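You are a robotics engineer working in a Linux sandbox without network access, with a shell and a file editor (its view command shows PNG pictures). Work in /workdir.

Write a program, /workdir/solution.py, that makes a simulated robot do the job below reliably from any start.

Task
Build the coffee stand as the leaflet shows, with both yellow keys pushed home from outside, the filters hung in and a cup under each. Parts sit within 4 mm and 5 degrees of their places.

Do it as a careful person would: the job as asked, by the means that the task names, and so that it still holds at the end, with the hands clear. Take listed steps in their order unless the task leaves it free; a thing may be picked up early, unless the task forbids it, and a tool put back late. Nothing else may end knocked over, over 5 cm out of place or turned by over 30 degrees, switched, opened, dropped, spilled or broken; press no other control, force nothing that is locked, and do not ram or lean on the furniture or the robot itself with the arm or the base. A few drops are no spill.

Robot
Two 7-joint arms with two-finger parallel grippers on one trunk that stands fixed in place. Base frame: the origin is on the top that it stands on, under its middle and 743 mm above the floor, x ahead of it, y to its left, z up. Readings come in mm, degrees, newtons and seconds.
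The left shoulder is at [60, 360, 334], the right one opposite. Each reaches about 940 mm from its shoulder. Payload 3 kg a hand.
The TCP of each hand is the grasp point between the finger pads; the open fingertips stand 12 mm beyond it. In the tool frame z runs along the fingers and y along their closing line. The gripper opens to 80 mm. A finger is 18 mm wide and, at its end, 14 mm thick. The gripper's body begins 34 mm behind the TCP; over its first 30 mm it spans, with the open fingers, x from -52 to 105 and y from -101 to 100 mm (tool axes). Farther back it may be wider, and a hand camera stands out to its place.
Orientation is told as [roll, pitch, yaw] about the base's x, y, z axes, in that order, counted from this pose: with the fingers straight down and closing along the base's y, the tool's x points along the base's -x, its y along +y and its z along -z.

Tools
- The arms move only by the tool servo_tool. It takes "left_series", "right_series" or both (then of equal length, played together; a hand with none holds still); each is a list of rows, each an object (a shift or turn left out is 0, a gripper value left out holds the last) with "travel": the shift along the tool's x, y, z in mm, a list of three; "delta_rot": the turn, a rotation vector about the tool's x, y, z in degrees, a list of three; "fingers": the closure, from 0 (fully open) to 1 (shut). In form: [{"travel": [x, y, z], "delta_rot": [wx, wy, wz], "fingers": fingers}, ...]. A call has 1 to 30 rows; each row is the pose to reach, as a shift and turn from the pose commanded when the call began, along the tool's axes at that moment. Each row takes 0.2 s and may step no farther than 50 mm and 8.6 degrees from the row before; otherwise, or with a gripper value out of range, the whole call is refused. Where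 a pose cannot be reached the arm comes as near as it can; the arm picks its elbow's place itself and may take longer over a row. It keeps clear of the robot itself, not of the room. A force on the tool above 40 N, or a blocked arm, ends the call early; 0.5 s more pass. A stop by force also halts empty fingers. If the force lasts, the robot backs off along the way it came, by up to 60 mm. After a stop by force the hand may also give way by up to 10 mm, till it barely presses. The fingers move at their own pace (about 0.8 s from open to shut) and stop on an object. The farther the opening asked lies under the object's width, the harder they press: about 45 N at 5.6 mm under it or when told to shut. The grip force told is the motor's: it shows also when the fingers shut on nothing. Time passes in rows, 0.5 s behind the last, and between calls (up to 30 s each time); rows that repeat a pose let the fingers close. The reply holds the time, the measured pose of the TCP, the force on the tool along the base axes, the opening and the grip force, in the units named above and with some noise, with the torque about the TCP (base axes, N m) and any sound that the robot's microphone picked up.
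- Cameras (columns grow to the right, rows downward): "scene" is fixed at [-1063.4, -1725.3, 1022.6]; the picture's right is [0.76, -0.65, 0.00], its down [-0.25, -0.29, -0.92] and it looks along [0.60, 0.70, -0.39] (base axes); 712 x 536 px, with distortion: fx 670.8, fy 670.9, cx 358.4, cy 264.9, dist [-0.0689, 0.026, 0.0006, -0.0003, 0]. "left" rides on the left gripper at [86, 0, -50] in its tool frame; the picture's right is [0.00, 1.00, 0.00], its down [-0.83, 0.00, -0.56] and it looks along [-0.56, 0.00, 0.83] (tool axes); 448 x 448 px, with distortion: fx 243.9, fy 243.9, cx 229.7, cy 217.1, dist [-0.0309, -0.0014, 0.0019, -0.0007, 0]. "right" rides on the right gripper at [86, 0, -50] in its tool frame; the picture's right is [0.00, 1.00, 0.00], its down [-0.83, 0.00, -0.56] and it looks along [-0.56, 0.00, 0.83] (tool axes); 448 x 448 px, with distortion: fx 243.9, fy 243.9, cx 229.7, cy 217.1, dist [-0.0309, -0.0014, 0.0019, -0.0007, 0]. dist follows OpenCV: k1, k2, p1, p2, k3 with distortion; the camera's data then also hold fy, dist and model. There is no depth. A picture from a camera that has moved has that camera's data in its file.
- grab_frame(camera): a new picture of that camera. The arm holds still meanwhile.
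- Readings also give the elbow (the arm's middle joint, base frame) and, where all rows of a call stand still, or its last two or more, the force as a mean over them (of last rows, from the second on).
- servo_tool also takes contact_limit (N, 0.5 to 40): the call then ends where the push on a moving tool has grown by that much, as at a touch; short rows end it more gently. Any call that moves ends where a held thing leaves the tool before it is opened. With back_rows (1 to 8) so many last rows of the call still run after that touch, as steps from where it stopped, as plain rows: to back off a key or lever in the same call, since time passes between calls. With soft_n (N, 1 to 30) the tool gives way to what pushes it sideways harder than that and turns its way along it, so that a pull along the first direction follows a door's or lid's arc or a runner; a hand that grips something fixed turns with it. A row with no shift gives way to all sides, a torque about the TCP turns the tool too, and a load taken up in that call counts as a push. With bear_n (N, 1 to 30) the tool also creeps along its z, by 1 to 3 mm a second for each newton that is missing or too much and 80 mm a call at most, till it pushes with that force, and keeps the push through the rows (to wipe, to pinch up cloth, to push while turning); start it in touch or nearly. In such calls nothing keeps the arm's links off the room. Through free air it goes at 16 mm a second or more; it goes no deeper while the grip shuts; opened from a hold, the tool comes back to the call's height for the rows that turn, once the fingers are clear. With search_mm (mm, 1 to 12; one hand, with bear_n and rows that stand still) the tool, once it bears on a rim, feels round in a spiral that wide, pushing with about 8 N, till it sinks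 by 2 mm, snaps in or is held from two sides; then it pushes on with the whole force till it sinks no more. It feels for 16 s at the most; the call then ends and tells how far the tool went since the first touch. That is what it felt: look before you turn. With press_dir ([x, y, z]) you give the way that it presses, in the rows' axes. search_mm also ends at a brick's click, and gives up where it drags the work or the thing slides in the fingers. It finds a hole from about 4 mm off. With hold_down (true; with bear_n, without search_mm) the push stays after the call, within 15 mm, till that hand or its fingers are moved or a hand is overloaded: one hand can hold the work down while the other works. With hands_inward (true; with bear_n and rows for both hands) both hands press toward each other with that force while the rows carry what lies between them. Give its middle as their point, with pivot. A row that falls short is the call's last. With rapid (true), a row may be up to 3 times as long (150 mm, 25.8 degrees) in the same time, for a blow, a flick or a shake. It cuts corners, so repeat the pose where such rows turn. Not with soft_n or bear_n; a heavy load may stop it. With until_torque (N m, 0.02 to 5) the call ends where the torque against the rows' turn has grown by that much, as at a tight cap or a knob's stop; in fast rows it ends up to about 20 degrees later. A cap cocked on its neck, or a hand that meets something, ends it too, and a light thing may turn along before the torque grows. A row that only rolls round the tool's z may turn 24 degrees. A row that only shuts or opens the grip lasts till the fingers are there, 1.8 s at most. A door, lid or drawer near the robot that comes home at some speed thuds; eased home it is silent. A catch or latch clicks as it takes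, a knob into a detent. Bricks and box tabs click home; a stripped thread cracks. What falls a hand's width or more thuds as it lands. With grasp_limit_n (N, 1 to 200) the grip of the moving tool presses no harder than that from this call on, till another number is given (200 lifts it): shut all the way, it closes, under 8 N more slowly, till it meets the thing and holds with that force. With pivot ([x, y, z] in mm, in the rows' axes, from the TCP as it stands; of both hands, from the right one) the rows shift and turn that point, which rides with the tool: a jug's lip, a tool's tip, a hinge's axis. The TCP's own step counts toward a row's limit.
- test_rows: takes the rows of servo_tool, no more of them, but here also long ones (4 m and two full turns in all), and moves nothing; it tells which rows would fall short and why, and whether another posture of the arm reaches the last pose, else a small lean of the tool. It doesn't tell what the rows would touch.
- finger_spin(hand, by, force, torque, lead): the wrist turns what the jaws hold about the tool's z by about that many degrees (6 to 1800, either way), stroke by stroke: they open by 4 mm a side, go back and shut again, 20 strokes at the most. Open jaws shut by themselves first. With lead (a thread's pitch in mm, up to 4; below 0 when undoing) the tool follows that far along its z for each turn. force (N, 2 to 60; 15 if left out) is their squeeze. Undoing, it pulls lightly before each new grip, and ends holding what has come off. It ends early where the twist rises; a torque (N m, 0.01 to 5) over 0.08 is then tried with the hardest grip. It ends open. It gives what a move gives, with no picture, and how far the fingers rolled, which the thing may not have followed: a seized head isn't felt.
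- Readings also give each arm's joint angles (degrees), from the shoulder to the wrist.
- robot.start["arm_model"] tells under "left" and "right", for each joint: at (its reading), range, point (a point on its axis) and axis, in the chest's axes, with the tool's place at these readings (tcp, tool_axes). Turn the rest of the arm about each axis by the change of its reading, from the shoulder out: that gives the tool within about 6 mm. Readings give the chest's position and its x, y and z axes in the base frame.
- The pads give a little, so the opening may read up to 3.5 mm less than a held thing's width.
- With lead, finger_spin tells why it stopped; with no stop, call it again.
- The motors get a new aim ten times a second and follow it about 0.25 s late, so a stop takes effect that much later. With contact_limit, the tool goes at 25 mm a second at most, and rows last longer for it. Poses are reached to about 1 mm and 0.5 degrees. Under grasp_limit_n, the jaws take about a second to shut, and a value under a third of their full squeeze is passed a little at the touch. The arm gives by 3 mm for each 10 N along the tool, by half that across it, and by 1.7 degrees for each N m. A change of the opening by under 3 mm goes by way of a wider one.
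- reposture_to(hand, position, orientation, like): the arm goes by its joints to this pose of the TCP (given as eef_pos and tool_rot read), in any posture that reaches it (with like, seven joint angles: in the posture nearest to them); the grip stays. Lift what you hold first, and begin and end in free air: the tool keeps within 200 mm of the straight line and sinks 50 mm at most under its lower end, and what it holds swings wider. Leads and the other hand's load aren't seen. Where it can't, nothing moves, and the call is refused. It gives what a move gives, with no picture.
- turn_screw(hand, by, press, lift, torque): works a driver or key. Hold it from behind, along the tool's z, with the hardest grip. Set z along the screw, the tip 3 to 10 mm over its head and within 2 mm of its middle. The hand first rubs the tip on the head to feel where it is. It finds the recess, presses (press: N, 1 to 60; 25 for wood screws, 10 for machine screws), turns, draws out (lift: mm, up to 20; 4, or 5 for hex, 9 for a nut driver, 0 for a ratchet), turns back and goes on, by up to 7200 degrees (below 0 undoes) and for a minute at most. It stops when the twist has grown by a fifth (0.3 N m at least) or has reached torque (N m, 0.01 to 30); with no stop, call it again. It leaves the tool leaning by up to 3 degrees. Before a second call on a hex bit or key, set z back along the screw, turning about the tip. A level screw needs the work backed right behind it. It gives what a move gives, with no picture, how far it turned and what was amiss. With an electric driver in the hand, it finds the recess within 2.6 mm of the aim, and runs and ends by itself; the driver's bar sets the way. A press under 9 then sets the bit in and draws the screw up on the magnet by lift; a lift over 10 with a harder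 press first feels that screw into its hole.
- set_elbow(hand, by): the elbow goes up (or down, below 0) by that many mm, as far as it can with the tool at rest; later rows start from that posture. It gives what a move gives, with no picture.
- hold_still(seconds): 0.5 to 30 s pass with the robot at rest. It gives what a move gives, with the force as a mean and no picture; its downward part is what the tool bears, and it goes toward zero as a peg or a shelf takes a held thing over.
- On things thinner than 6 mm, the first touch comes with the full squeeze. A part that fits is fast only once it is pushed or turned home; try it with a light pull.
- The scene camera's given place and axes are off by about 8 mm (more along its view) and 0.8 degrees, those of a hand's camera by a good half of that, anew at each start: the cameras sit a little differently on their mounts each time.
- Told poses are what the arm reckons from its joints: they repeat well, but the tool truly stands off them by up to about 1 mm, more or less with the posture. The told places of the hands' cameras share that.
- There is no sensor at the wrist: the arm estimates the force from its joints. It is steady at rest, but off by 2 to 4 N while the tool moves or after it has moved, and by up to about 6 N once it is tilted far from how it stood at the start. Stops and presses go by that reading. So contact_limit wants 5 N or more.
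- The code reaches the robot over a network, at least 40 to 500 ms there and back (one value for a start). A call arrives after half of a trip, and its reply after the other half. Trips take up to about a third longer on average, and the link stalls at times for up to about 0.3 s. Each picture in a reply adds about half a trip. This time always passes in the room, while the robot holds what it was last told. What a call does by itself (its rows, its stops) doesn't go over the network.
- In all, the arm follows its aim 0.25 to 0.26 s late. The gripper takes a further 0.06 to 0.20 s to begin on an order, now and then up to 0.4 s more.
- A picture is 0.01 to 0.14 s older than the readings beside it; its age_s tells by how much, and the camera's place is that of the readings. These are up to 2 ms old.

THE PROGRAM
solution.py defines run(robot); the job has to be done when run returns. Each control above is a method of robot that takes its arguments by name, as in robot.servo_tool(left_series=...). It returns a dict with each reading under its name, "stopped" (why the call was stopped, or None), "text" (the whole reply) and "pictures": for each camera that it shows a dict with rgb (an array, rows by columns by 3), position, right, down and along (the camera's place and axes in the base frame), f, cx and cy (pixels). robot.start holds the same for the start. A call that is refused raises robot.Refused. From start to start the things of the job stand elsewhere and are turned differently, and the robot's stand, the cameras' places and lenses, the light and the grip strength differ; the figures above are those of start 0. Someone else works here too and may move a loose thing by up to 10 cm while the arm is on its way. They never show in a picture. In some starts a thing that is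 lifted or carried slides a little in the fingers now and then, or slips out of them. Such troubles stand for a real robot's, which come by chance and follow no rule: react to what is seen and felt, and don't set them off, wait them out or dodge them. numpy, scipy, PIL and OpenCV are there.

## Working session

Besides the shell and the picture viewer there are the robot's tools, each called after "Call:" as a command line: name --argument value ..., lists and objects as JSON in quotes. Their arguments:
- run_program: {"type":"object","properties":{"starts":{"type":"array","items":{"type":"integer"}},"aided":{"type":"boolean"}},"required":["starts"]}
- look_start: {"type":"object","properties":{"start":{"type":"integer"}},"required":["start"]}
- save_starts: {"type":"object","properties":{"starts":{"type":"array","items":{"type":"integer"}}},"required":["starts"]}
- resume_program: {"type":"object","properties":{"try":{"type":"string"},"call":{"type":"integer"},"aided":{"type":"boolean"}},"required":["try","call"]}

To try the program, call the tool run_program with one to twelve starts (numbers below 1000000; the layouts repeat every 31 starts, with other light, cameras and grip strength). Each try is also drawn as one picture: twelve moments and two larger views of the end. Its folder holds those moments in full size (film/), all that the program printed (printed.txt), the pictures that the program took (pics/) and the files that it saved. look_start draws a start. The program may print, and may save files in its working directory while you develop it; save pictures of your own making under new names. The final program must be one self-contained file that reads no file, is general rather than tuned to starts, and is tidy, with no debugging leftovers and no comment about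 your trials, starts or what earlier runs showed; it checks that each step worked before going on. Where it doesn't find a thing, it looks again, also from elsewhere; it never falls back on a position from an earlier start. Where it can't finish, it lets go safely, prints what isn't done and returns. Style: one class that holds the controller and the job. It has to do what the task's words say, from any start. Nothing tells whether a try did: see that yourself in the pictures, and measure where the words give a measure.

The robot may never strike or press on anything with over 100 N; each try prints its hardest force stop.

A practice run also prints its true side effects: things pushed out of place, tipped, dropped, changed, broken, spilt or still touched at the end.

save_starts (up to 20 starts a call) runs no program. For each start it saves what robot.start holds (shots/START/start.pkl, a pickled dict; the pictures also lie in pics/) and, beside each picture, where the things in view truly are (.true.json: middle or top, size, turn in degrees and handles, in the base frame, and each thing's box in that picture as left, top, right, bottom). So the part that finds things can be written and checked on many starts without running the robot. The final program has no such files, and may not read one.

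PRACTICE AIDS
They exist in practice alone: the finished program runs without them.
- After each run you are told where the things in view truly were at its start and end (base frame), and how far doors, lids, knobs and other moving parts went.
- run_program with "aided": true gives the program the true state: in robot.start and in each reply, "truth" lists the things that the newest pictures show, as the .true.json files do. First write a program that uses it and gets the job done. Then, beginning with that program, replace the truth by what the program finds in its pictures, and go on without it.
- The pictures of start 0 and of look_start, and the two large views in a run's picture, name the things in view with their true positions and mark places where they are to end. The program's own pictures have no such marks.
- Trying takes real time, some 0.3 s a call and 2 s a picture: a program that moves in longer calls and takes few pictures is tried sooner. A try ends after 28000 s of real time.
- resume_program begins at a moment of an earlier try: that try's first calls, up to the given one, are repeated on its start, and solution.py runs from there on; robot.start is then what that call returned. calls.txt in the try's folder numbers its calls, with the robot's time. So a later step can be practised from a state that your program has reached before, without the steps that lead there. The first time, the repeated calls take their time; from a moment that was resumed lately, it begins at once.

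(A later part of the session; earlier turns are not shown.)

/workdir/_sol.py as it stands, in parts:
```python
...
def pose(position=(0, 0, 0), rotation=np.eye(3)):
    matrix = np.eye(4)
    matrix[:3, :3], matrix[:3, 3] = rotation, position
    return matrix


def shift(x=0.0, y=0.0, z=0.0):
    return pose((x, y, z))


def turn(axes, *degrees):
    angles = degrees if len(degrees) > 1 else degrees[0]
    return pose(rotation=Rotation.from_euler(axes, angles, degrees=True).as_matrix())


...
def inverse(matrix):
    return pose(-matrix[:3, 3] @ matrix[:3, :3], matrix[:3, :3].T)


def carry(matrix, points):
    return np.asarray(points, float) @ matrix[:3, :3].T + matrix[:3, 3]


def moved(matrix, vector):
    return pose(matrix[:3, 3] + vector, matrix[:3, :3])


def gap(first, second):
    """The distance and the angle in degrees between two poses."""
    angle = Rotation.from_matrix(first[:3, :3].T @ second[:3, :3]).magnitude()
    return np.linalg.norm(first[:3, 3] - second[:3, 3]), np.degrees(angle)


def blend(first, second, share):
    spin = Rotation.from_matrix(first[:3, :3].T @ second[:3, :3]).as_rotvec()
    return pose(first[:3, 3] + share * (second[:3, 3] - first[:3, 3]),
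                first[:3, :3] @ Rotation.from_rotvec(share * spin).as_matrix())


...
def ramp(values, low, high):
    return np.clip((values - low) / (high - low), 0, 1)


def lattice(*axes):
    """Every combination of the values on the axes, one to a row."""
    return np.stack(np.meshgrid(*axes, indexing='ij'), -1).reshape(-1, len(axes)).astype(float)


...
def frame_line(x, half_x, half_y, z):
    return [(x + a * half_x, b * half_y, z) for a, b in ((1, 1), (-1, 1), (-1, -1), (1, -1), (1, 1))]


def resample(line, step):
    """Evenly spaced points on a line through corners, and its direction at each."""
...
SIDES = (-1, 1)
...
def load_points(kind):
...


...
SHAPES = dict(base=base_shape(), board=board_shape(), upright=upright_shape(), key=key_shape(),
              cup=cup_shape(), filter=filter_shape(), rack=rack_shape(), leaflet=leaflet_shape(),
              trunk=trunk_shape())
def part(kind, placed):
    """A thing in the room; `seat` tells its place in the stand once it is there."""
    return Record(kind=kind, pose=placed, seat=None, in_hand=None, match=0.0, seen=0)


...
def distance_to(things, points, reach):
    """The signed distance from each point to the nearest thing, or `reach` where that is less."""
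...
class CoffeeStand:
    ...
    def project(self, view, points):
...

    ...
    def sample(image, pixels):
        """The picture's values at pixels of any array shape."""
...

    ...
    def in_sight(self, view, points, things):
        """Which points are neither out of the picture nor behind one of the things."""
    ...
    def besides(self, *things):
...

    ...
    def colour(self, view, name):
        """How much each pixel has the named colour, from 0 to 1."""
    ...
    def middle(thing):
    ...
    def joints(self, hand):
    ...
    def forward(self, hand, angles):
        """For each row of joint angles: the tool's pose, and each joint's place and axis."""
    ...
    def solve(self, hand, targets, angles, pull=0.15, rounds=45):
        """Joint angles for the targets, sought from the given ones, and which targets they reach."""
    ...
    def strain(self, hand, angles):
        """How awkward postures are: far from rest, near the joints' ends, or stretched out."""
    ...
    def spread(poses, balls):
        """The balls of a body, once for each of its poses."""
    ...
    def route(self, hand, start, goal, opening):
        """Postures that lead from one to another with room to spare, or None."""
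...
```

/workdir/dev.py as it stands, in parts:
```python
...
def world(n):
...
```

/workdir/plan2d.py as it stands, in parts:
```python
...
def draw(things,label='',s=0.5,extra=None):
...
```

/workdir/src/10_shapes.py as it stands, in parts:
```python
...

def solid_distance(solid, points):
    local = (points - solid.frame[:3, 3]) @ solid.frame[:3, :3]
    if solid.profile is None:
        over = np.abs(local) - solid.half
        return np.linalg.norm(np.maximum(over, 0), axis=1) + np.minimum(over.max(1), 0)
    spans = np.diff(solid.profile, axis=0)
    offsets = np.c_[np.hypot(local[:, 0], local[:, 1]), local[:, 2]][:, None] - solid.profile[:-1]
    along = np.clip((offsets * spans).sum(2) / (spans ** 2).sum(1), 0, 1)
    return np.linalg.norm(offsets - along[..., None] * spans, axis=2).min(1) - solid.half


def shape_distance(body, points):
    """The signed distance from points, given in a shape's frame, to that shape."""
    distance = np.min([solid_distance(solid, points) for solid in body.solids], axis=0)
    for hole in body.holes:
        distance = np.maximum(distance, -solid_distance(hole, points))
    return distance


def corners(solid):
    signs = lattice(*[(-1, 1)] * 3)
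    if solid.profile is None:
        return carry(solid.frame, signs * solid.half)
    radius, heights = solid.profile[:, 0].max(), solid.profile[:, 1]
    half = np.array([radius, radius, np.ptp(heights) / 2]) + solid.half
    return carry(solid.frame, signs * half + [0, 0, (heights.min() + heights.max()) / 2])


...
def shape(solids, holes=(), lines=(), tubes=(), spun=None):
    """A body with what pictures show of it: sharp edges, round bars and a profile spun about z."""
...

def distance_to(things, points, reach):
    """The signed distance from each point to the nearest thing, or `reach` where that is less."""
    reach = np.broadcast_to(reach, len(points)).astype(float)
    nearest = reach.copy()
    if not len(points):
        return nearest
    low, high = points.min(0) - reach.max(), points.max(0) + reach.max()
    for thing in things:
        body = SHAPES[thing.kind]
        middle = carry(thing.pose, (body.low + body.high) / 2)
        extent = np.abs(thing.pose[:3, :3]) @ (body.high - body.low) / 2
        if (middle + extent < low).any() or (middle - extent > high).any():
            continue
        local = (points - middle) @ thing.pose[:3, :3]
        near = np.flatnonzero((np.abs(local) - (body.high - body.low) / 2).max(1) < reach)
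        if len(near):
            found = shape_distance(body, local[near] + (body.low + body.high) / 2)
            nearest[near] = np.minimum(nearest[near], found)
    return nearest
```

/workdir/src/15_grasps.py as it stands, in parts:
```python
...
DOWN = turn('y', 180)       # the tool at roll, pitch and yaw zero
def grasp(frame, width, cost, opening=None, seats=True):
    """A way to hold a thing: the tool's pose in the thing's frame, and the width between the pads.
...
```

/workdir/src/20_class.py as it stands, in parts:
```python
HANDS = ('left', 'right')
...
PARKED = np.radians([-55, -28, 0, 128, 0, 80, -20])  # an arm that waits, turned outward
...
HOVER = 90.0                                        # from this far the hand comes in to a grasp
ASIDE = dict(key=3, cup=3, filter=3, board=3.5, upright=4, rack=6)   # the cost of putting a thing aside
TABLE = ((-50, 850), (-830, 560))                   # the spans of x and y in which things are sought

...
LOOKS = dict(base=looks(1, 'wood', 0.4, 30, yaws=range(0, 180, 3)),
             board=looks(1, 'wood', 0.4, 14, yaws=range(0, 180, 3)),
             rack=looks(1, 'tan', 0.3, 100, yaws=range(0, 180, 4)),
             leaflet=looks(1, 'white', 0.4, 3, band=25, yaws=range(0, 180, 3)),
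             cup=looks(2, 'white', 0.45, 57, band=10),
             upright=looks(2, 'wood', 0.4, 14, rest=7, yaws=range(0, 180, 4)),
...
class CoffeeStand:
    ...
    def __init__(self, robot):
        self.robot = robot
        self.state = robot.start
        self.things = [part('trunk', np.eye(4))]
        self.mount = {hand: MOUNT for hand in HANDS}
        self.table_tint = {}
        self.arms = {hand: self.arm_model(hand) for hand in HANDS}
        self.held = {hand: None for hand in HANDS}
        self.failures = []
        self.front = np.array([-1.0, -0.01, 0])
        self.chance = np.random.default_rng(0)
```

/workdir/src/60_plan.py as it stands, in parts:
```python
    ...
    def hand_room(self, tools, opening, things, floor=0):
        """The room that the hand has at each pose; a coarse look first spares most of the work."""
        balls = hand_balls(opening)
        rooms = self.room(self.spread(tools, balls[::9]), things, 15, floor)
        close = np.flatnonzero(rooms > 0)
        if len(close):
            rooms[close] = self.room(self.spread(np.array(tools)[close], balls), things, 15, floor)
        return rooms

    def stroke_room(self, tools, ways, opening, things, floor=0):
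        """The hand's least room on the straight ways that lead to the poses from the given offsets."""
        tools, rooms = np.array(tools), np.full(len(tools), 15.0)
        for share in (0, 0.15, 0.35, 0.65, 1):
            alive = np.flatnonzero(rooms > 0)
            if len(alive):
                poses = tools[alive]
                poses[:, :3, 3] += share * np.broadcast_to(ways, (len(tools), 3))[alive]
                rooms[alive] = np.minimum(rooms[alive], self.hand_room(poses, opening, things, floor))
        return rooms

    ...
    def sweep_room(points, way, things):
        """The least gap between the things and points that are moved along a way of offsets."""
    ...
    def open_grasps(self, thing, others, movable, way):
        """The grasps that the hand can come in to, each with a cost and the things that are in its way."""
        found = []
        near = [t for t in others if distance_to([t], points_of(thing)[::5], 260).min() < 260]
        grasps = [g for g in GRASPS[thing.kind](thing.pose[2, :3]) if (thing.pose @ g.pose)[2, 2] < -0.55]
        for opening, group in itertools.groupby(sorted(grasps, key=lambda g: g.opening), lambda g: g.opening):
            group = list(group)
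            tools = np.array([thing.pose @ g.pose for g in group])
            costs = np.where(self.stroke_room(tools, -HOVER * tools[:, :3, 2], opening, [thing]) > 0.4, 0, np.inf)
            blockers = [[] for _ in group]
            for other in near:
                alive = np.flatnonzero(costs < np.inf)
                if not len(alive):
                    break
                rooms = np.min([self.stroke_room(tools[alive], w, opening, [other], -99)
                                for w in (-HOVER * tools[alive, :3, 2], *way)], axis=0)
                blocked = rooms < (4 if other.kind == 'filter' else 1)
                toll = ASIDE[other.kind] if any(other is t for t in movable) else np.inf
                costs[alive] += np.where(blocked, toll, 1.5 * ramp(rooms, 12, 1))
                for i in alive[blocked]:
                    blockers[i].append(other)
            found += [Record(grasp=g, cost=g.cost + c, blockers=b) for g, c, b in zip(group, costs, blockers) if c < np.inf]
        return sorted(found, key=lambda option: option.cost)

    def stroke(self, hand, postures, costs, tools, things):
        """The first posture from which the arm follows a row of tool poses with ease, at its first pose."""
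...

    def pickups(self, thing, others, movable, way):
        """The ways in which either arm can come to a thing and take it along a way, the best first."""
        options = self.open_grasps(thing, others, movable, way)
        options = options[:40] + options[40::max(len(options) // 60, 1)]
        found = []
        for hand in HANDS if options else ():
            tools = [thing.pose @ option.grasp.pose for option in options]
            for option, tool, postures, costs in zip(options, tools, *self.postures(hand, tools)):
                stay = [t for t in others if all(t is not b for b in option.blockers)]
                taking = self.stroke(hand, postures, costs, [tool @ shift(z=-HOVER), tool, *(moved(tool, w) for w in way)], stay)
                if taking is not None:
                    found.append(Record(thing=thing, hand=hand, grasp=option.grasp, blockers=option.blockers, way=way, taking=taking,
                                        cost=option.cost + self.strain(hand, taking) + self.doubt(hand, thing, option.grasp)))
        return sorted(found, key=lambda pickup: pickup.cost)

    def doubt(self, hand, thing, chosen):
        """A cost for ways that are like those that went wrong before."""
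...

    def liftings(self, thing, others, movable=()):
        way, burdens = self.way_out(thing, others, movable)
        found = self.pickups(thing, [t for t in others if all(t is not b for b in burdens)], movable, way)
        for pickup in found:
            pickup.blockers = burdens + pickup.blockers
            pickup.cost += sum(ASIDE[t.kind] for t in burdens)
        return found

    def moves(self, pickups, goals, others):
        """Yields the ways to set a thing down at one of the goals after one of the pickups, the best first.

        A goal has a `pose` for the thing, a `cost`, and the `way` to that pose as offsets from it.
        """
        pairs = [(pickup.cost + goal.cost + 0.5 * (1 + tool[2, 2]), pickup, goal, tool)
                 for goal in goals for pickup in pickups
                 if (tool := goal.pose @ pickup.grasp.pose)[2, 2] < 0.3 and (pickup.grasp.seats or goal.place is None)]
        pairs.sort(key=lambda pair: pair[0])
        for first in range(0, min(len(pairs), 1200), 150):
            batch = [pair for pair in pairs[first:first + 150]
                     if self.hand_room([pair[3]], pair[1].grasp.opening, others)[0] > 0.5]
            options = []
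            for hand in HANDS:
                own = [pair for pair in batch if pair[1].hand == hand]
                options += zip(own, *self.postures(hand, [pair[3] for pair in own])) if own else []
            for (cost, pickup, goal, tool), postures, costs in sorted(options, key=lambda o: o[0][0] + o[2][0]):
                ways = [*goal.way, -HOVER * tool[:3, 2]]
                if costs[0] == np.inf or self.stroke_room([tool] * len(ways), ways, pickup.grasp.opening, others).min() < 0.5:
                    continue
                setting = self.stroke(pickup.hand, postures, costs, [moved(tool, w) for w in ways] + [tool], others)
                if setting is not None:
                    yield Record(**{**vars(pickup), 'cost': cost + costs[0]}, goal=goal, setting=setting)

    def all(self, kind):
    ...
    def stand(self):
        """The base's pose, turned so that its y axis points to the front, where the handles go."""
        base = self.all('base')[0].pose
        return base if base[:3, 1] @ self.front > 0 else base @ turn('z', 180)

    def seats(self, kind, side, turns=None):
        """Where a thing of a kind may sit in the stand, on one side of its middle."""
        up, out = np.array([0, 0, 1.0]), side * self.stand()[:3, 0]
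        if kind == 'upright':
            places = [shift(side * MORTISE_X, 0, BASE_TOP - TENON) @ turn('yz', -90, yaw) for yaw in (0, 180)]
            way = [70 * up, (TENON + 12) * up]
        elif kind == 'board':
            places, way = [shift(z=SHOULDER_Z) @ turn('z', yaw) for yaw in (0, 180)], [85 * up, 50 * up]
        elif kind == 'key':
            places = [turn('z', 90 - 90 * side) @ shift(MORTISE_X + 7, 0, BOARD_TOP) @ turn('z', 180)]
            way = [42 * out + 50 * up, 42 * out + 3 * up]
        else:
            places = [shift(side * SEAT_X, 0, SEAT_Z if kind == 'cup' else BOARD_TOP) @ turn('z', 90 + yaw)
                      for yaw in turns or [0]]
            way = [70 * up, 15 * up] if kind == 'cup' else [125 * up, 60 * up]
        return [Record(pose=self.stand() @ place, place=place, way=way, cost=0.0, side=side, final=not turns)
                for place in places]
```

View /workdir/v/m.png

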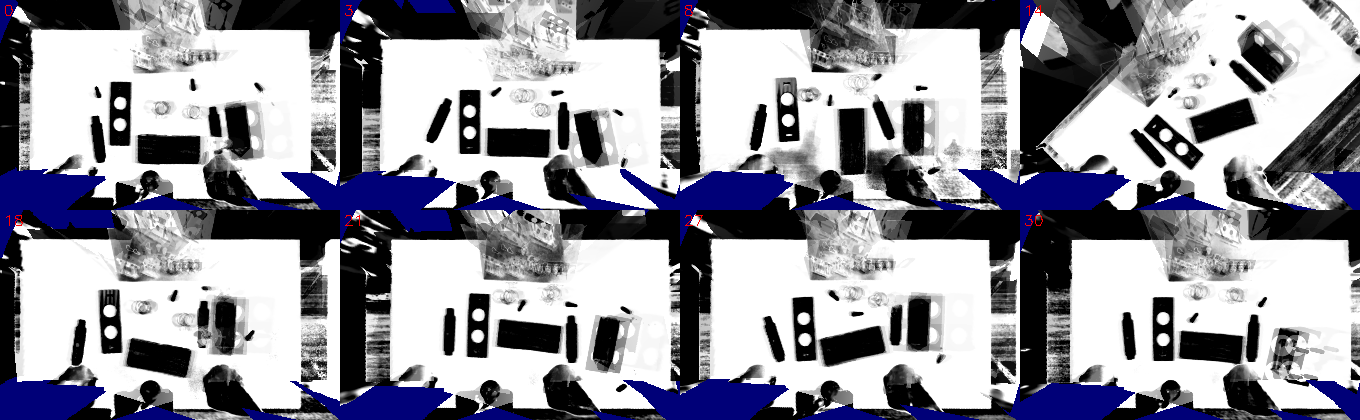

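```bash
cd /workdir && python3 - <<'E'
s=open('/workdir/src/20_class.py').read()
s=s.replace("TABLE = (","STEPS = ('base', 'upright', 'cup', 'board', 'key', 'filter')        # the leaflet's order\nTABLE = (")
s=s.replace("        self.failures = []\n","        self.failures = []\n        self.top = np.zeros((0, 2))     # points well within the table's top\n        self.site = None                # where the base is still to go\n        self.rack_home = None           # where the rack is to go back to\n")
open('/workdir/src/20_class.py','w').write(s)
s=open('/workdir/src/60_plan.py').read()
s=s.replace("base = self.all('base')[0].pose\n        return base if","base = self.all('base')[0].pose if self.site is None else self.site\n        return base if")
s=s.replace('''        return [Record(pose=self.stand() @ place, place=place, way=way, cost=0.0, side=side, final=not turns)
                for place in places]
''','''        return [spot(self.stand() @ place, way, place=place, side=side, final=not turns) for place in places]

    def open_sides(self, kind):
        taken = [thing.seat.side for thing in self.all(kind) if thing.seat and thing.seat.final]
        return [side for side in sides_of(kind) if side not in taken]

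    def free_seats(self, thing, turns=None):
        """The seats that no other thing of its kind fills; a thing that is in one stays on that side."""
        taken = [other.seat.side for other in self.all(thing.kind) if other.seat and other is not thing]
        return [seat for side in sides_of(thing.kind) if side not in taken for seat in self.seats(thing.kind, side, turns)]

    def built(self, kinds):
        """The stand's parts of these kinds, as they will sit."""
        return [part(kind, self.stand() if kind == 'base' else self.seats(kind, side)[0].pose)
                for kind in kinds for side in sides_of(kind)]

    @staticmethod
    def loose(thing):
        return thing.kind in ASIDE and thing.seat is None

    def chart_table(self, views):
        """Notes which points lie well within the table's top."""
        xs, ys = (np.arange(low - 100, high + 100, 20) for low, high in TABLE)
        points = lattice(xs, ys, [0])
        bare, seen = np.zeros(len(points)), np.zeros(len(points))
        for view in views:
            shown = self.in_sight(view, points, self.things)
            bare[shown] += self.sample(self.colour(view, 'plain'), self.project(view, points[shown]))
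            seen += shown
        nearest = distance_to(self.things[1:], points, 300)
        top = ((bare > 0.7 * seen) | (nearest < 60) | (distance_to(self.things[:1], points, 90) < 90)) & (nearest < 300)
        within = cv2.erode(top.reshape(len(xs), -1).astype(np.uint8), np.ones((7, 7)), borderValue=0)
        self.top = points[within.ravel() > 0, :2]

    def rests(self, thing, clear_of=(), count=45):
        """Places on the table, as goals, where a thing is in nobody's way and easy to take up again."""
        kind, others = thing.kind, self.besides(thing)
        reserved = self.built(STEPS[:1]) + ([part('rack', self.rack_home)] if self.rack_home is not None and kind != 'rack' else [])
        if self.site is not None:
            reserved.append(part('base', blend(self.all('base')[0].pose, self.site, 0.5)))
        places = self.top[self.chance.integers(len(self.top), size=2500)] + self.chance.uniform(-8, 8, (2500, 2))
        lyings = [LYING[kind][i] for i in self.chance.integers(len(LYING[kind]), size=len(places))]
        frames = np.array([shift(*place) @ turn('z', self.chance.uniform(0, 360)) for place in places])
        points = np.concatenate([self.spread([frame @ lying.after], load_points(kind)[::len(load_points(kind)) // 40])
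                                 for frame, lying in zip(frames, lyings)])[..., :3]
        cells = np.round((points[..., :2] - self.top[0]) / 20) @ [1000, 1]
        gaps, spare, apart = (distance_to(things, points.reshape(-1, 3), 130).reshape(len(frames), -1).min(1)
                              for things in (others, reserved, clear_of))
        fits = (np.isin(cells, np.round((self.top - self.top[0]) / 20) @ [1000, 1]).all(1)
                & (gaps > (45 if kind == 'filter' else 22)) & (spare > 45) & (apart > 105))
        reach = np.linalg.norm(places[:, None] - [arm.points[0, :2] for arm in self.arms.values()], axis=2)
        costs = (ramp(gaps, 110, 20) + ramp(spare, 130, 45) + np.array([lying.cost for lying in lyings])
                 + np.linalg.norm(places - self.middle(thing)[:2], axis=1) / (200 if kind == 'rack' else 700))
        merit = costs + 2 * ramp(reach.min(1), 330, 200) + ramp(reach.max(1), 700, 900) * (kind != 'rack')
        best = [i for i in np.argsort(merit + self.chance.uniform(0, 0.7, len(costs))) if fits[i]][:count]
        return [spot(frames[i] @ lyings[i].pose, [np.array([0, 0, h]) for h in (HOVER, 25)], costs[i],
                     after=frames[i] @ lyings[i].after) for i in best]

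    def onward(self, thing, rest):
        """What it will cost to bring a thing from a rest to its seat, when its turn has come."""
        earlier = STEPS[:STEPS.index(thing.kind)]
        others = [t for t in self.besides(thing) if t.kind not in earlier] + self.built(earlier)
        pickups = self.liftings(part(thing.kind, rest.after), others, brief=True)
        seats = [seat for seat in self.free_seats(thing) if rest.side in (None, seat.side)]
        move = next(self.moves(pickups, seats, others), None)
        if move is None and thing.kind == 'filter' and rest.place is None:
            move = next(self.moves(pickups, self.free_seats(thing, ASKEW), others), None)
            return move.cost + DETOUR if move else np.inf
        return move.cost if move else np.inf

    def detour(self, thing, pickups, rests):
        """The best move to one of the rests, counting the way on from there."""
        best, tried = None, []
        for move in self.moves(pickups, rests, self.besides(thing)):
            if thing.kind == 'rack':
                return move
            if all(move.goal is not goal for goal in tried):
                tried.append(move.goal)
                move.cost += DETOUR + min(self.onward(thing, move.goal), 12)
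                best = move if best is None or move.cost < best.cost else best
                if len(tried) > 14 or (len(tried) > 2 and best.cost < pickups[0].cost + 11):
                    break
        return best

    def next_move(self, thing, goals=None, keep=()):
        """The next move toward bringing a thing to one of the goals, or else out of the way of `keep`."""
        others = self.besides(thing)
        pickups = self.liftings(thing, others, [t for t in others if self.loose(t) and all(t is not k for k in keep)])
        if not pickups:
            return None
        move = next(self.moves(pickups, goals, others), None) if goals else None
        if move is None and goals and thing.kind == 'filter' and thing.seat is None:
            move = self.detour(thing, pickups, self.free_seats(thing, ASKEW))
        if move is None or (move.cost > pickups[0].cost + 6 and thing.kind != 'filter'):
            roundabout = self.detour(thing, pickups, self.rests(thing, keep))
            move = min(filter(None, (move, roundabout)), key=lambda m: m.cost, default=None)
        if move and move.blockers:
            blockers = sorted(move.blockers, key=lambda t: t.kind != 'filter')
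            first = next(filter(None, (self.next_move(blocker, None, [*keep, thing]) for blocker in blockers)), None)
            return first and Record(**{**vars(first), 'cost': move.cost})
        return move

    def choose_site(self):
        """A place for the base at which both its ends are in easy reach, and the drag that brings it there."""
        base = self.all('base')[0]
        others, rim = self.besides(base), carry(base.pose, resample(frame_line(0, 155, 65, 7), 9)[0])
        fixed = [t for t in others if not self.loose(t)]
        shoulders = np.array([arm.points[0, :2] for arm in self.arms.values()])
        options = []
        for offset in lattice(np.arange(-120, 260, 12), np.arange(-180, 220, 12), [0]):
            ends = carry(base.pose, [(s * 186, 0, 0) for s in SIDES])[:, :2] + offset[:2]
            reach = np.linalg.norm(ends[:, None] - shoulders, axis=2)
            room = distance_to(fixed, rim[::3] + offset, 200).min()
            cramp = 12 * ramp(reach.min(), 292, 235) + 12 * ramp(room, 125, 45) + 6 * ramp(reach.max(), 780, 900)
            options.append((cramp + np.linalg.norm(offset) / 120 + offset.any(), offset))
        best = None
        for cost, offset in sorted(options, key=lambda option: option[0])[:250]:
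            if best and cost > best.cost:
                break
            if not offset.any():
                best = Record(cost=cost, offset=None, blockers=[])
                continue
            gaps = [self.sweep_room(rim, [offset], [t]) - min(distance_to([t], rim, 12).min() - 1, 6) for t in others]
            blockers = [t for t, room in zip(others, gaps) if room < 0]
            cost += sum(ASIDE.get(t.kind, np.inf) for t in blockers) / 2
            if best is None or cost < best.cost:
                best = Record(cost=cost, offset=offset, blockers=blockers)
        return best
''')
s=s.replace("def pickups(self, thing, others, movable, way):","def pickups(self, thing, others, movable, way, brief=False):")
s=s.replace("options = options[:40] + options[40::max(len(options) // 60, 1)]","options = options[:15] + options[15::max(len(options) // (25 if brief else 70), 1)]")
s=s.replace("def liftings(self, thing, others, movable=()):","def liftings(self, thing, others, movable=(), brief=False):").replace("for b in burdens)], movable, way)","for b in burdens)], movable, way, brief)")
open('/workdir/src/60_plan.py','w').write(s)
s=open('/workdir/src/15_grasps.py').read()
s+='''def spot(placed, way, cost=0.0, place=None, side=None, final=False, after=None):
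    """A goal: a pose and the way to it as offsets. One in the stand has a `place` and a `side` in it."""
    return Record(pose=placed, way=way, cost=cost, place=place, side=side, final=final,
                  after=placed if after is None else after)


def sides_of(kind):
    return SIDES[:LOOKS[kind].count]


def lying(kind, turned=np.eye(4), settled=None, cost=0.0):
    """How a thing is put on the table, and how it lies `after` it is let go."""
    low = carry(turned, load_points(kind))[:, 2].min()
    placed = shift(z=-low) @ turned @ pose(-(SHAPES[kind].low + SHAPES[kind].high) / 2 * [1, 1, 0])
    if settled is None:
        return Record(pose=placed, after=placed, cost=cost)
    after = lying(kind, settled).pose
    tip = [0, 0, SHAPES[kind].low[2]]
    return Record(pose=placed, after=moved(after, (carry(placed, tip) - carry(after, tip)) * [1, 1, 0]), cost=cost)


'''
s=s.replace('''    low = carry(turned, load_points(kind))[:, 2].min()
    placed = shift(z=-low) @ turned @ pose(-(SHAPES[kind].low + SHAPES[kind].high) / 2 * [1, 1, 0])
''','''    placed = turned @ pose(-(SHAPES[kind].low + SHAPES[kind].high) / 2)
    placed[2, 3] -= carry(placed, load_points(kind))[:, 2].min()
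''')
s+='''LYING = {kind: [lying(kind)] for kind in ('upright', 'cup', 'board', 'key', 'rack')}
LYING['filter'] = [lying('filter', turn('xy', s * roll, dip), turn('xy', s * 71.4, 20), cost)
                   for roll, dip, cost in ((71.4, 20, 0), (71.4, 20, 0), (55, 12, 0.6), (40, 6, 1.2)) for s in SIDES]
'''
open('/workdir/src/15_grasps.py','w').write(s)
s=open('/workdir/src/20_class.py').read()
s=s.replace("STEPS = (","DETOUR = 3.0                                        # the cost of one more move\nASKEW = (180, 160, 200, 140, 220, 25, -25, 45, -45)    # turns at which a filter may hang for a while\nSTEPS = (")
open('/workdir/src/20_class.py','w').write(s)
E
cat > dry.py <<'E'
from dev import *
import plan2d
class Dry(CoffeeStand):
    def setq(s,h,q):
        T=s.forward(h,q)[0][0]; s.state=dict(s.state); s.state[h+'_joint angles']=np.degrees(q); s.state[h+'_eef_pos']=T[:3,3]
        s.state[h+'_tool_rot']=Rotation.from_matrix((T@DOWN)[:3,:3]).as_euler('xyz',degrees=True)
    def go(s,h,q,op):
        w=s.route(h,s.joints(h),q,op)
        if w is None: s.o.append('!!NOROUTE')
        s.setq(h,q)
    def sl(s,h,T): s.setq(h,s.solve(h,T[None],s.joints(h)[None],pull=0,rounds=15)[0][0])
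    def perform(s,m):
        h=m.hand; o=HANDS[h=='left']; t=m.thing
        if np.abs(s.joints(o)-PARKED).max()>0.1: s.go(o,PARKED,80)
        s.go(h,m.taking,m.grasp.opening); T=t.pose@m.grasp.pose; s.sl(h,moved(T,m.way[-1])); s.held[h]=t; t.in_hand=inverse(m.grasp.pose)
        s.go(h,m.setting,m.grasp.width); s.held[h]=None
        if t.kind=='rack' and s.rack_home is None: s.rack_home=t.pose
        a=T; b=m.goal.pose@m.grasp.pose
        s.o.append('%s%s%s%.0f/%.0f'%(t.kind[0].upper() if m.goal.final else t.kind[:2], '^' if m.goal.place is not None and not m.goal.final else ':',h[0],np.degrees(np.arccos(min(1,-a[2,2]))),np.degrees(np.arccos(min(1,-b[2,2])))))
        t.pose=m.goal.after; t.seat=m.goal if m.goal.place is not None else None
        s.sl(h,b@shift(z=-HOVER)); s.n+=1
def dry(n):
    job,V,T=world(n); job.__class__=Dry; job.o=[]; job.n=0; t0=time.time(); job.chart_table(V)
    for h in HANDS: job.setq(h,PARKED)
    base=job.all('base')[0]; site=job.choose_site(); ims=[plan2d.draw(job.things,str(n),.45,np.c_[job.top,job.top[:,0]*0])]
    if site.offset is not None:
        job.site=moved(base.pose,site.offset); job.o.append('site%s%s'%(site.offset[:2],''.join(t.kind[0] for t in site.blockers)))
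        for _ in range(12):
            site=job.choose_site(); job.site=moved(base.pose,site.offset); bl=site.blockers
            if not bl:
                oth=job.besides(base); P=job.pickups(base,oth,[t for t in oth if job.loose(t)],[site.offset,site.offset+[0,0,60]])
                if not P: job.o.append('!!NODRAG'); break
                bl=P[0].blockers
                if not bl: job.o.append('drag'+P[0].hand[0]); break
            m=next(filter(None,(job.next_move(b) for b in bl)),None)
            if m is None: job.o.append('!!NOCLEAR'); break
            job.perform(m)
        base.pose=job.site; job.site=None
    for kind in STEPS[1:]:
        for _ in range(10):
            todo=[t for t in job.all(kind) if not(t.seat and t.seat.final)]
            if not todo: break
            todo=[t for t in todo if t.seat] or todo
            m=min(filter(None,(job.next_move(t,job.free_seats(t)) for t in todo)),key=lambda m:m.cost,default=None)
            if m is None:
                job.o.append('!!STUCK'+kind); t=todo[0]; t.seat=job.free_seats(t)[0]; t.pose=t.seat.pose; continue
            job.perform(m)
        if kind=='upright': ims.append(plan2d.draw(job.things,str(n),.45))
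        if job.rack_home is not None:
            r=job.all('rack')[0]; m=job.next_move(r,[spot(job.rack_home,[np.array([0,0,h]) for h in (90,25)])])
            if m is None or m.thing is not r or gap(m.goal.pose,job.rack_home)[0]>1: job.o.append('!!RACK'); r.pose=job.rack_home
            else: job.perform(m)
            job.rack_home=None
    cv2.imwrite(f'v/dry{n}.png',np.hstack(ims))
    print(n,'%ds'%(time.time()-t0),job.n,*job.o,flush=True)
if __name__=='__main__':
    for a in sys.argv[1:]: dry(int(a))
E
export OMP_NUM_THREADS=1 OPENBLAS_NUM_THREADS=1; time python3 -m cProfile -o v/prof dry.py 1 2>&1 | tail; python3 -c "
import pstats; pstats.Stats('v/prof').sort_stats('cumtime').print_stats(22)" | cut -c1-130 | tail -26
```

```text
1 122s 13 site[ 84. 168.]bk bo:l0/0 ke:r20/20 dragl U:r34/56 U:l34/56 C:r30/30 C:r15/15 B:l0/0 K:r0/0 ke:l15/15 K:l0/0 F:r52/21 fi^r31/72 F:l7/7

   ncalls  tottime  percall  cumtime  percall filename:lineno(function)
    383/1    0.003    0.000  122.576  122.576 {built-in method builtins.exec}
        1    0.001    0.001  122.576  122.576 dry.py:1(<module>)
        1    0.001    0.001  122.169  122.169 dry.py:22(dry)
       17    0.002    0.000  113.214    6.660 /workdir/_sol.py:1345(next_move)
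13597/12386    0.002    0.000  109.001    0.009 {built-in method builtins.min}
       26    0.001    0.000  108.999    4.192 dry.py:44(<genexpr>)
       32    0.003    0.000  106.820    3.338 /workdir/_sol.py:1206(liftings)
       33    0.054    0.002  106.746    3.235 /workdir/_sol.py:1186(pickups)
     7020    0.560    0.000   88.494    0.013 /workdir/_sol.py:1116(hand_room)
       33    0.061    0.002   86.488    2.621 /workdir/_sol.py:1152(open_grasps)
      954    0.171    0.000   86.429    0.091 /workdir/_sol.py:1125(stroke_room)
    30858   14.555    0.000   81.035    0.003 /workdir/_sol.py:330(distance_to)
    18724    2.416    0.000   80.460    0.004 /workdir/_sol.py:1039(room)
        5    0.002    0.000   74.631   14.926 /workdir/_sol.py:1331(detour)
       15    0.001    0.000   73.256    4.884 /workdir/_sol.py:1319(onward)
  1053929   60.977    0.000   60.977    0.000 {method 'reduce' of 'numpy.ufunc' objects}
   249973    0.119    0.000   39.180    0.000 {method 'max' of 'numpy.ndarray' objects}
   139746    0.070    0.000   19.576    0.000 {method 'min' of 'numpy.ndarray' objects}
     2937    3.251    0.001   17.957    0.006 /workdir/_sol.py:985(solve)
     2321    0.054    0.000   17.610    0.008 /workdir/_sol.py:1176(stroke)


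real	2m2.686s
user	1m56.285s
sys	0m6.308s
```

```bash
cd /workdir && python3 - <<'E'
s=open('/workdir/src/10_shapes.py').read()
a=s.index('def solid_distance'); b=s.index('def corners')
s=s[:a]+'''def solid_distance(solid, points):
    """The signed distance to a solid from points that are given one to a column."""
    local = solid.frame[:3, :3].T @ (points - solid.frame[:3, 3:])
    if solid.profile is None:
        over = np.abs(local) - solid.half[:, None]
        return np.sqrt((np.maximum(over, 0) ** 2).sum(0)) + np.minimum(over.max(0), 0)
    out, up = np.diff(solid.profile, axis=0).T[..., None]
    radius, height = np.hypot(local[0], local[1]) - solid.profile[:-1, :1], local[2] - solid.profile[:-1, 1:]
    along = np.clip((radius * out + height * up) / (out ** 2 + up ** 2), 0, 1)
    return np.sqrt(((radius - along * out) ** 2 + (height - along * up) ** 2).min(0)) - solid.half


def shape_distance(body, points):
    """The signed distance from points, given in a shape's frame, to that shape."""
    points = np.ascontiguousarray(points.T)
    distance = np.min([solid_distance(solid, points) for solid in body.solids], axis=0)
    for hole in body.holes:
        distance = np.maximum(distance, -solid_distance(hole, points))
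    return distance


'''+s[b:]
a=s.index('def distance_to')
s=s[:a]+'''def distance_to(things, points, reach):
    """The signed distance from each point to the nearest thing, or `reach` where that is less."""
    reach = np.broadcast_to(reach, len(points)).astype(float)
    nearest = reach.copy()
    if not len(points):
        return nearest
    points = np.ascontiguousarray(points.T)
    low, high = points.min(1) - reach.max(), points.max(1) + reach.max()
    for thing in things:
        body, spin = SHAPES[thing.kind], thing.pose[:3, :3]
        centre, half = (body.low + body.high) / 2, (body.high - body.low) / 2
        middle, extent = carry(thing.pose, centre), np.abs(spin) @ half
        if (middle + extent < low).any() or (middle - extent > high).any():
            continue
        local = spin.T @ (points - middle[:, None])
        near = np.flatnonzero((np.abs(local) - half[:, None]).max(0) < nearest)
        if len(near):
            nearest[near] = np.minimum(nearest[near], shape_distance(body, local[:, near].T + centre))
    return nearest


'''
s=s.replace("near = np.flatnonzero((np.abs(local) - half[:, None]).max(0) < nearest)","near = np.flatnonzero((np.abs(local) - half[:, None]).max(0) < np.maximum(nearest, 0))")
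open('/workdir/src/10_shapes.py','w').write(s)
s=open('/workdir/src/60_plan.py').read()
s=s.replace('''        rooms = self.room(self.spread(tools, balls[::9]), things, 15, floor)
        close = np.flatnonzero(rooms > 0)
        if len(close):
            rooms[close] = self.room(self.spread(np.array(tools)[close], balls), things, 15, floor)
        return rooms
''','''        rooms = self.room(self.spread(tools, balls[::9]), things, 36, floor)
        close = np.flatnonzero((rooms > 0) & (rooms < 35))
        if len(close):
            rooms[close] = self.room(self.spread(np.array(tools)[close], balls), things, 15, floor)
        return np.minimum(rooms, 15)
''')
s=s.replace('''    def stroke_room(self, tools, ways, opening, things, floor=0):''','''    def stroke_room(self, tools, ways, opening, things, floor=0, shares=(0, 0.15, 0.35, 0.65, 1)):''').replace("for share in (0, 0.15, 0.35, 0.65, 1):","for share in shares:")
s=s.replace('''                rooms = np.min([self.stroke_room(tools[alive], w, opening, [other], -99)
                                for w in (-HOVER * tools[alive, :3, 2], *way)], axis=0)
''','''                rooms = self.stroke_room(tools[alive], -HOVER * tools[alive, :3, 2], opening, [other], -99)
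                for offset in way:
                    shares = np.linspace(0, 1, int(np.linalg.norm(offset) / 30) + 2)[1:]
                    rooms = np.minimum(rooms, self.stroke_room(tools[alive], offset, opening, [other], -99, shares))
''')
s=s.replace('''                stay = [t for t in others if all(t is not b for b in option.blockers)]
                taking = self.stroke(hand, postures, costs, [tool @ shift(z=-HOVER), tool, *(moved(tool, w) for w in way)], stay)
                if taking is not None:
                    found.append(Record(thing=thing, hand=hand, grasp=option.grasp, blockers=option.blockers, way=way, taking=taking,
                                        cost=option.cost + self.strain(hand, taking) + self.doubt(hand, thing, option.grasp)))
''','''                if costs[0] < np.inf:
                    stay = [t for t in others if all(t is not b for b in option.blockers)]
                    row = [tool @ shift(z=-HOVER), tool, *(moved(tool, w) for w in way)]
                    found.append(Record(thing=thing, hand=hand, grasp=option.grasp, blockers=option.blockers, way=way,
                                        cost=option.cost + costs[0] + self.doubt(hand, thing, option.grasp),
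                                        taking=functools.cache(functools.partial(self.stroke, hand, postures, costs, row, stay))))
''')
s=s.replace('''                if costs[0] == np.inf or self.stroke_room([tool] * len(ways), ways, pickup.grasp.opening, others).min() < 0.5:
''','''                if (costs[0] == np.inf or pickup.taking() is None
                        or self.stroke_room([tool] * len(ways), ways, pickup.grasp.opening, others).min() < 0.5):
''')
open('/workdir/src/60_plan.py','w').write(s)
s=open('/workdir/dry.py').read()
s=s.replace("m.taking,","m.taking(),").replace("[site.offset,site.offset+[0,0,60]])","[site.offset,site.offset+[0,0,60]]); P=[p for p in P if p.taking() is not None]")
open('/workdir/dry.py','w').write(s)
E
export OMP_NUM_THREADS=1 OPENBLAS_NUM_THREADS=1; time python3 -m cProfile -o v/prof dry.py 1 2>&1 | tail; python3 -c "
import pstats; pstats.Stats('v/prof').sort_stats('cumtime').print_stats(22)" | cut -c1-130 | tail -21
```

```text
1 18s 13 site[ 84. 168.]bk bo:l0/0 ke:r20/20 dragl U:r34/56 U:l34/56 C:r30/30 C:r15/15 B:l0/0 K:r0/0 ke:l15/15 K:l0/0 F:r52/21 fi^r31/72 F:l7/7
       17    0.001    0.000   13.597    0.800 /workdir/_sol.py:1351(next_move)
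13597/12386    0.002    0.000   11.735    0.001 {built-in method builtins.min}
       26    0.004    0.000   11.733    0.451 dry.py:44(<genexpr>)
       32    0.002    0.000    7.609    0.238 /workdir/_sol.py:1211(liftings)
        5    0.004    0.001    7.540    1.508 /workdir/_sol.py:1337(detour)
       33    0.028    0.001    7.534    0.228 /workdir/_sol.py:1190(pickups)
    22576    2.179    0.000    6.560    0.000 /workdir/_sol.py:332(distance_to)
      338    1.251    0.004    6.284    0.019 /workdir/_sol.py:987(solve)
     6121    0.090    0.000    6.268    0.001 /workdir/_sol.py:1118(hand_room)
       15    0.001    0.000    6.248    0.417 /workdir/_sol.py:1325(onward)
  113/107    0.000    0.000    5.680    0.053 {built-in method builtins.next}
       81    0.021    0.000    5.632    0.070 /workdir/_sol.py:1219(moves)
      127    0.007    0.000    5.259    0.041 /workdir/_sol.py:1009(postures)
    10442    0.284    0.000    5.254    0.001 /workdir/_sol.py:1041(room)
       33    0.045    0.001    4.617    0.140 /workdir/_sol.py:1154(open_grasps)
      979    0.059    0.000    4.386    0.004 /workdir/_sol.py:1127(stroke_room)
    22527    0.110    0.000    2.871    0.000 /workdir/_sol.py:103(shape_distance)
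   113842    1.921    0.000    2.608    0.000 /workdir/_sol.py:91(solid_distance)
     9836    1.983    0.000    2.539    0.000 /workdir/_sol.py:974(forward)


real	0m18.787s
user	0m17.896s
sys	0m0.880s
```

```bash
cd /workdir; ls; wc -l src/*
```

```text
__pycache__
_sol.py
all5.sh
build.py
data.py
dev.py
devhook.py
dry.py
e1.py
e2.py
geo.py
kin.py
lib0.py
meas.py
mont.py
par.sh
pics
plan2d.py
runs
shots
solution.py
src
start0
sv
t1.py
t10.py
t11.py
t12.py
t13.py
t14.py
t15.py
t2.py
t3.py
t4.py
t5.py
t6.py
t7.py
t8.py
t9.py
tab.py
v
   78 src/00_head.py
  274 src/10_shapes.py
   90 src/15_grasps.py
   58 src/20_class.py
  226 src/30_fit.py
  231 src/40_find.py
  157 src/50_arm.py
  280 src/60_plan.py
   62 src/70_move.py
 1456 total
```

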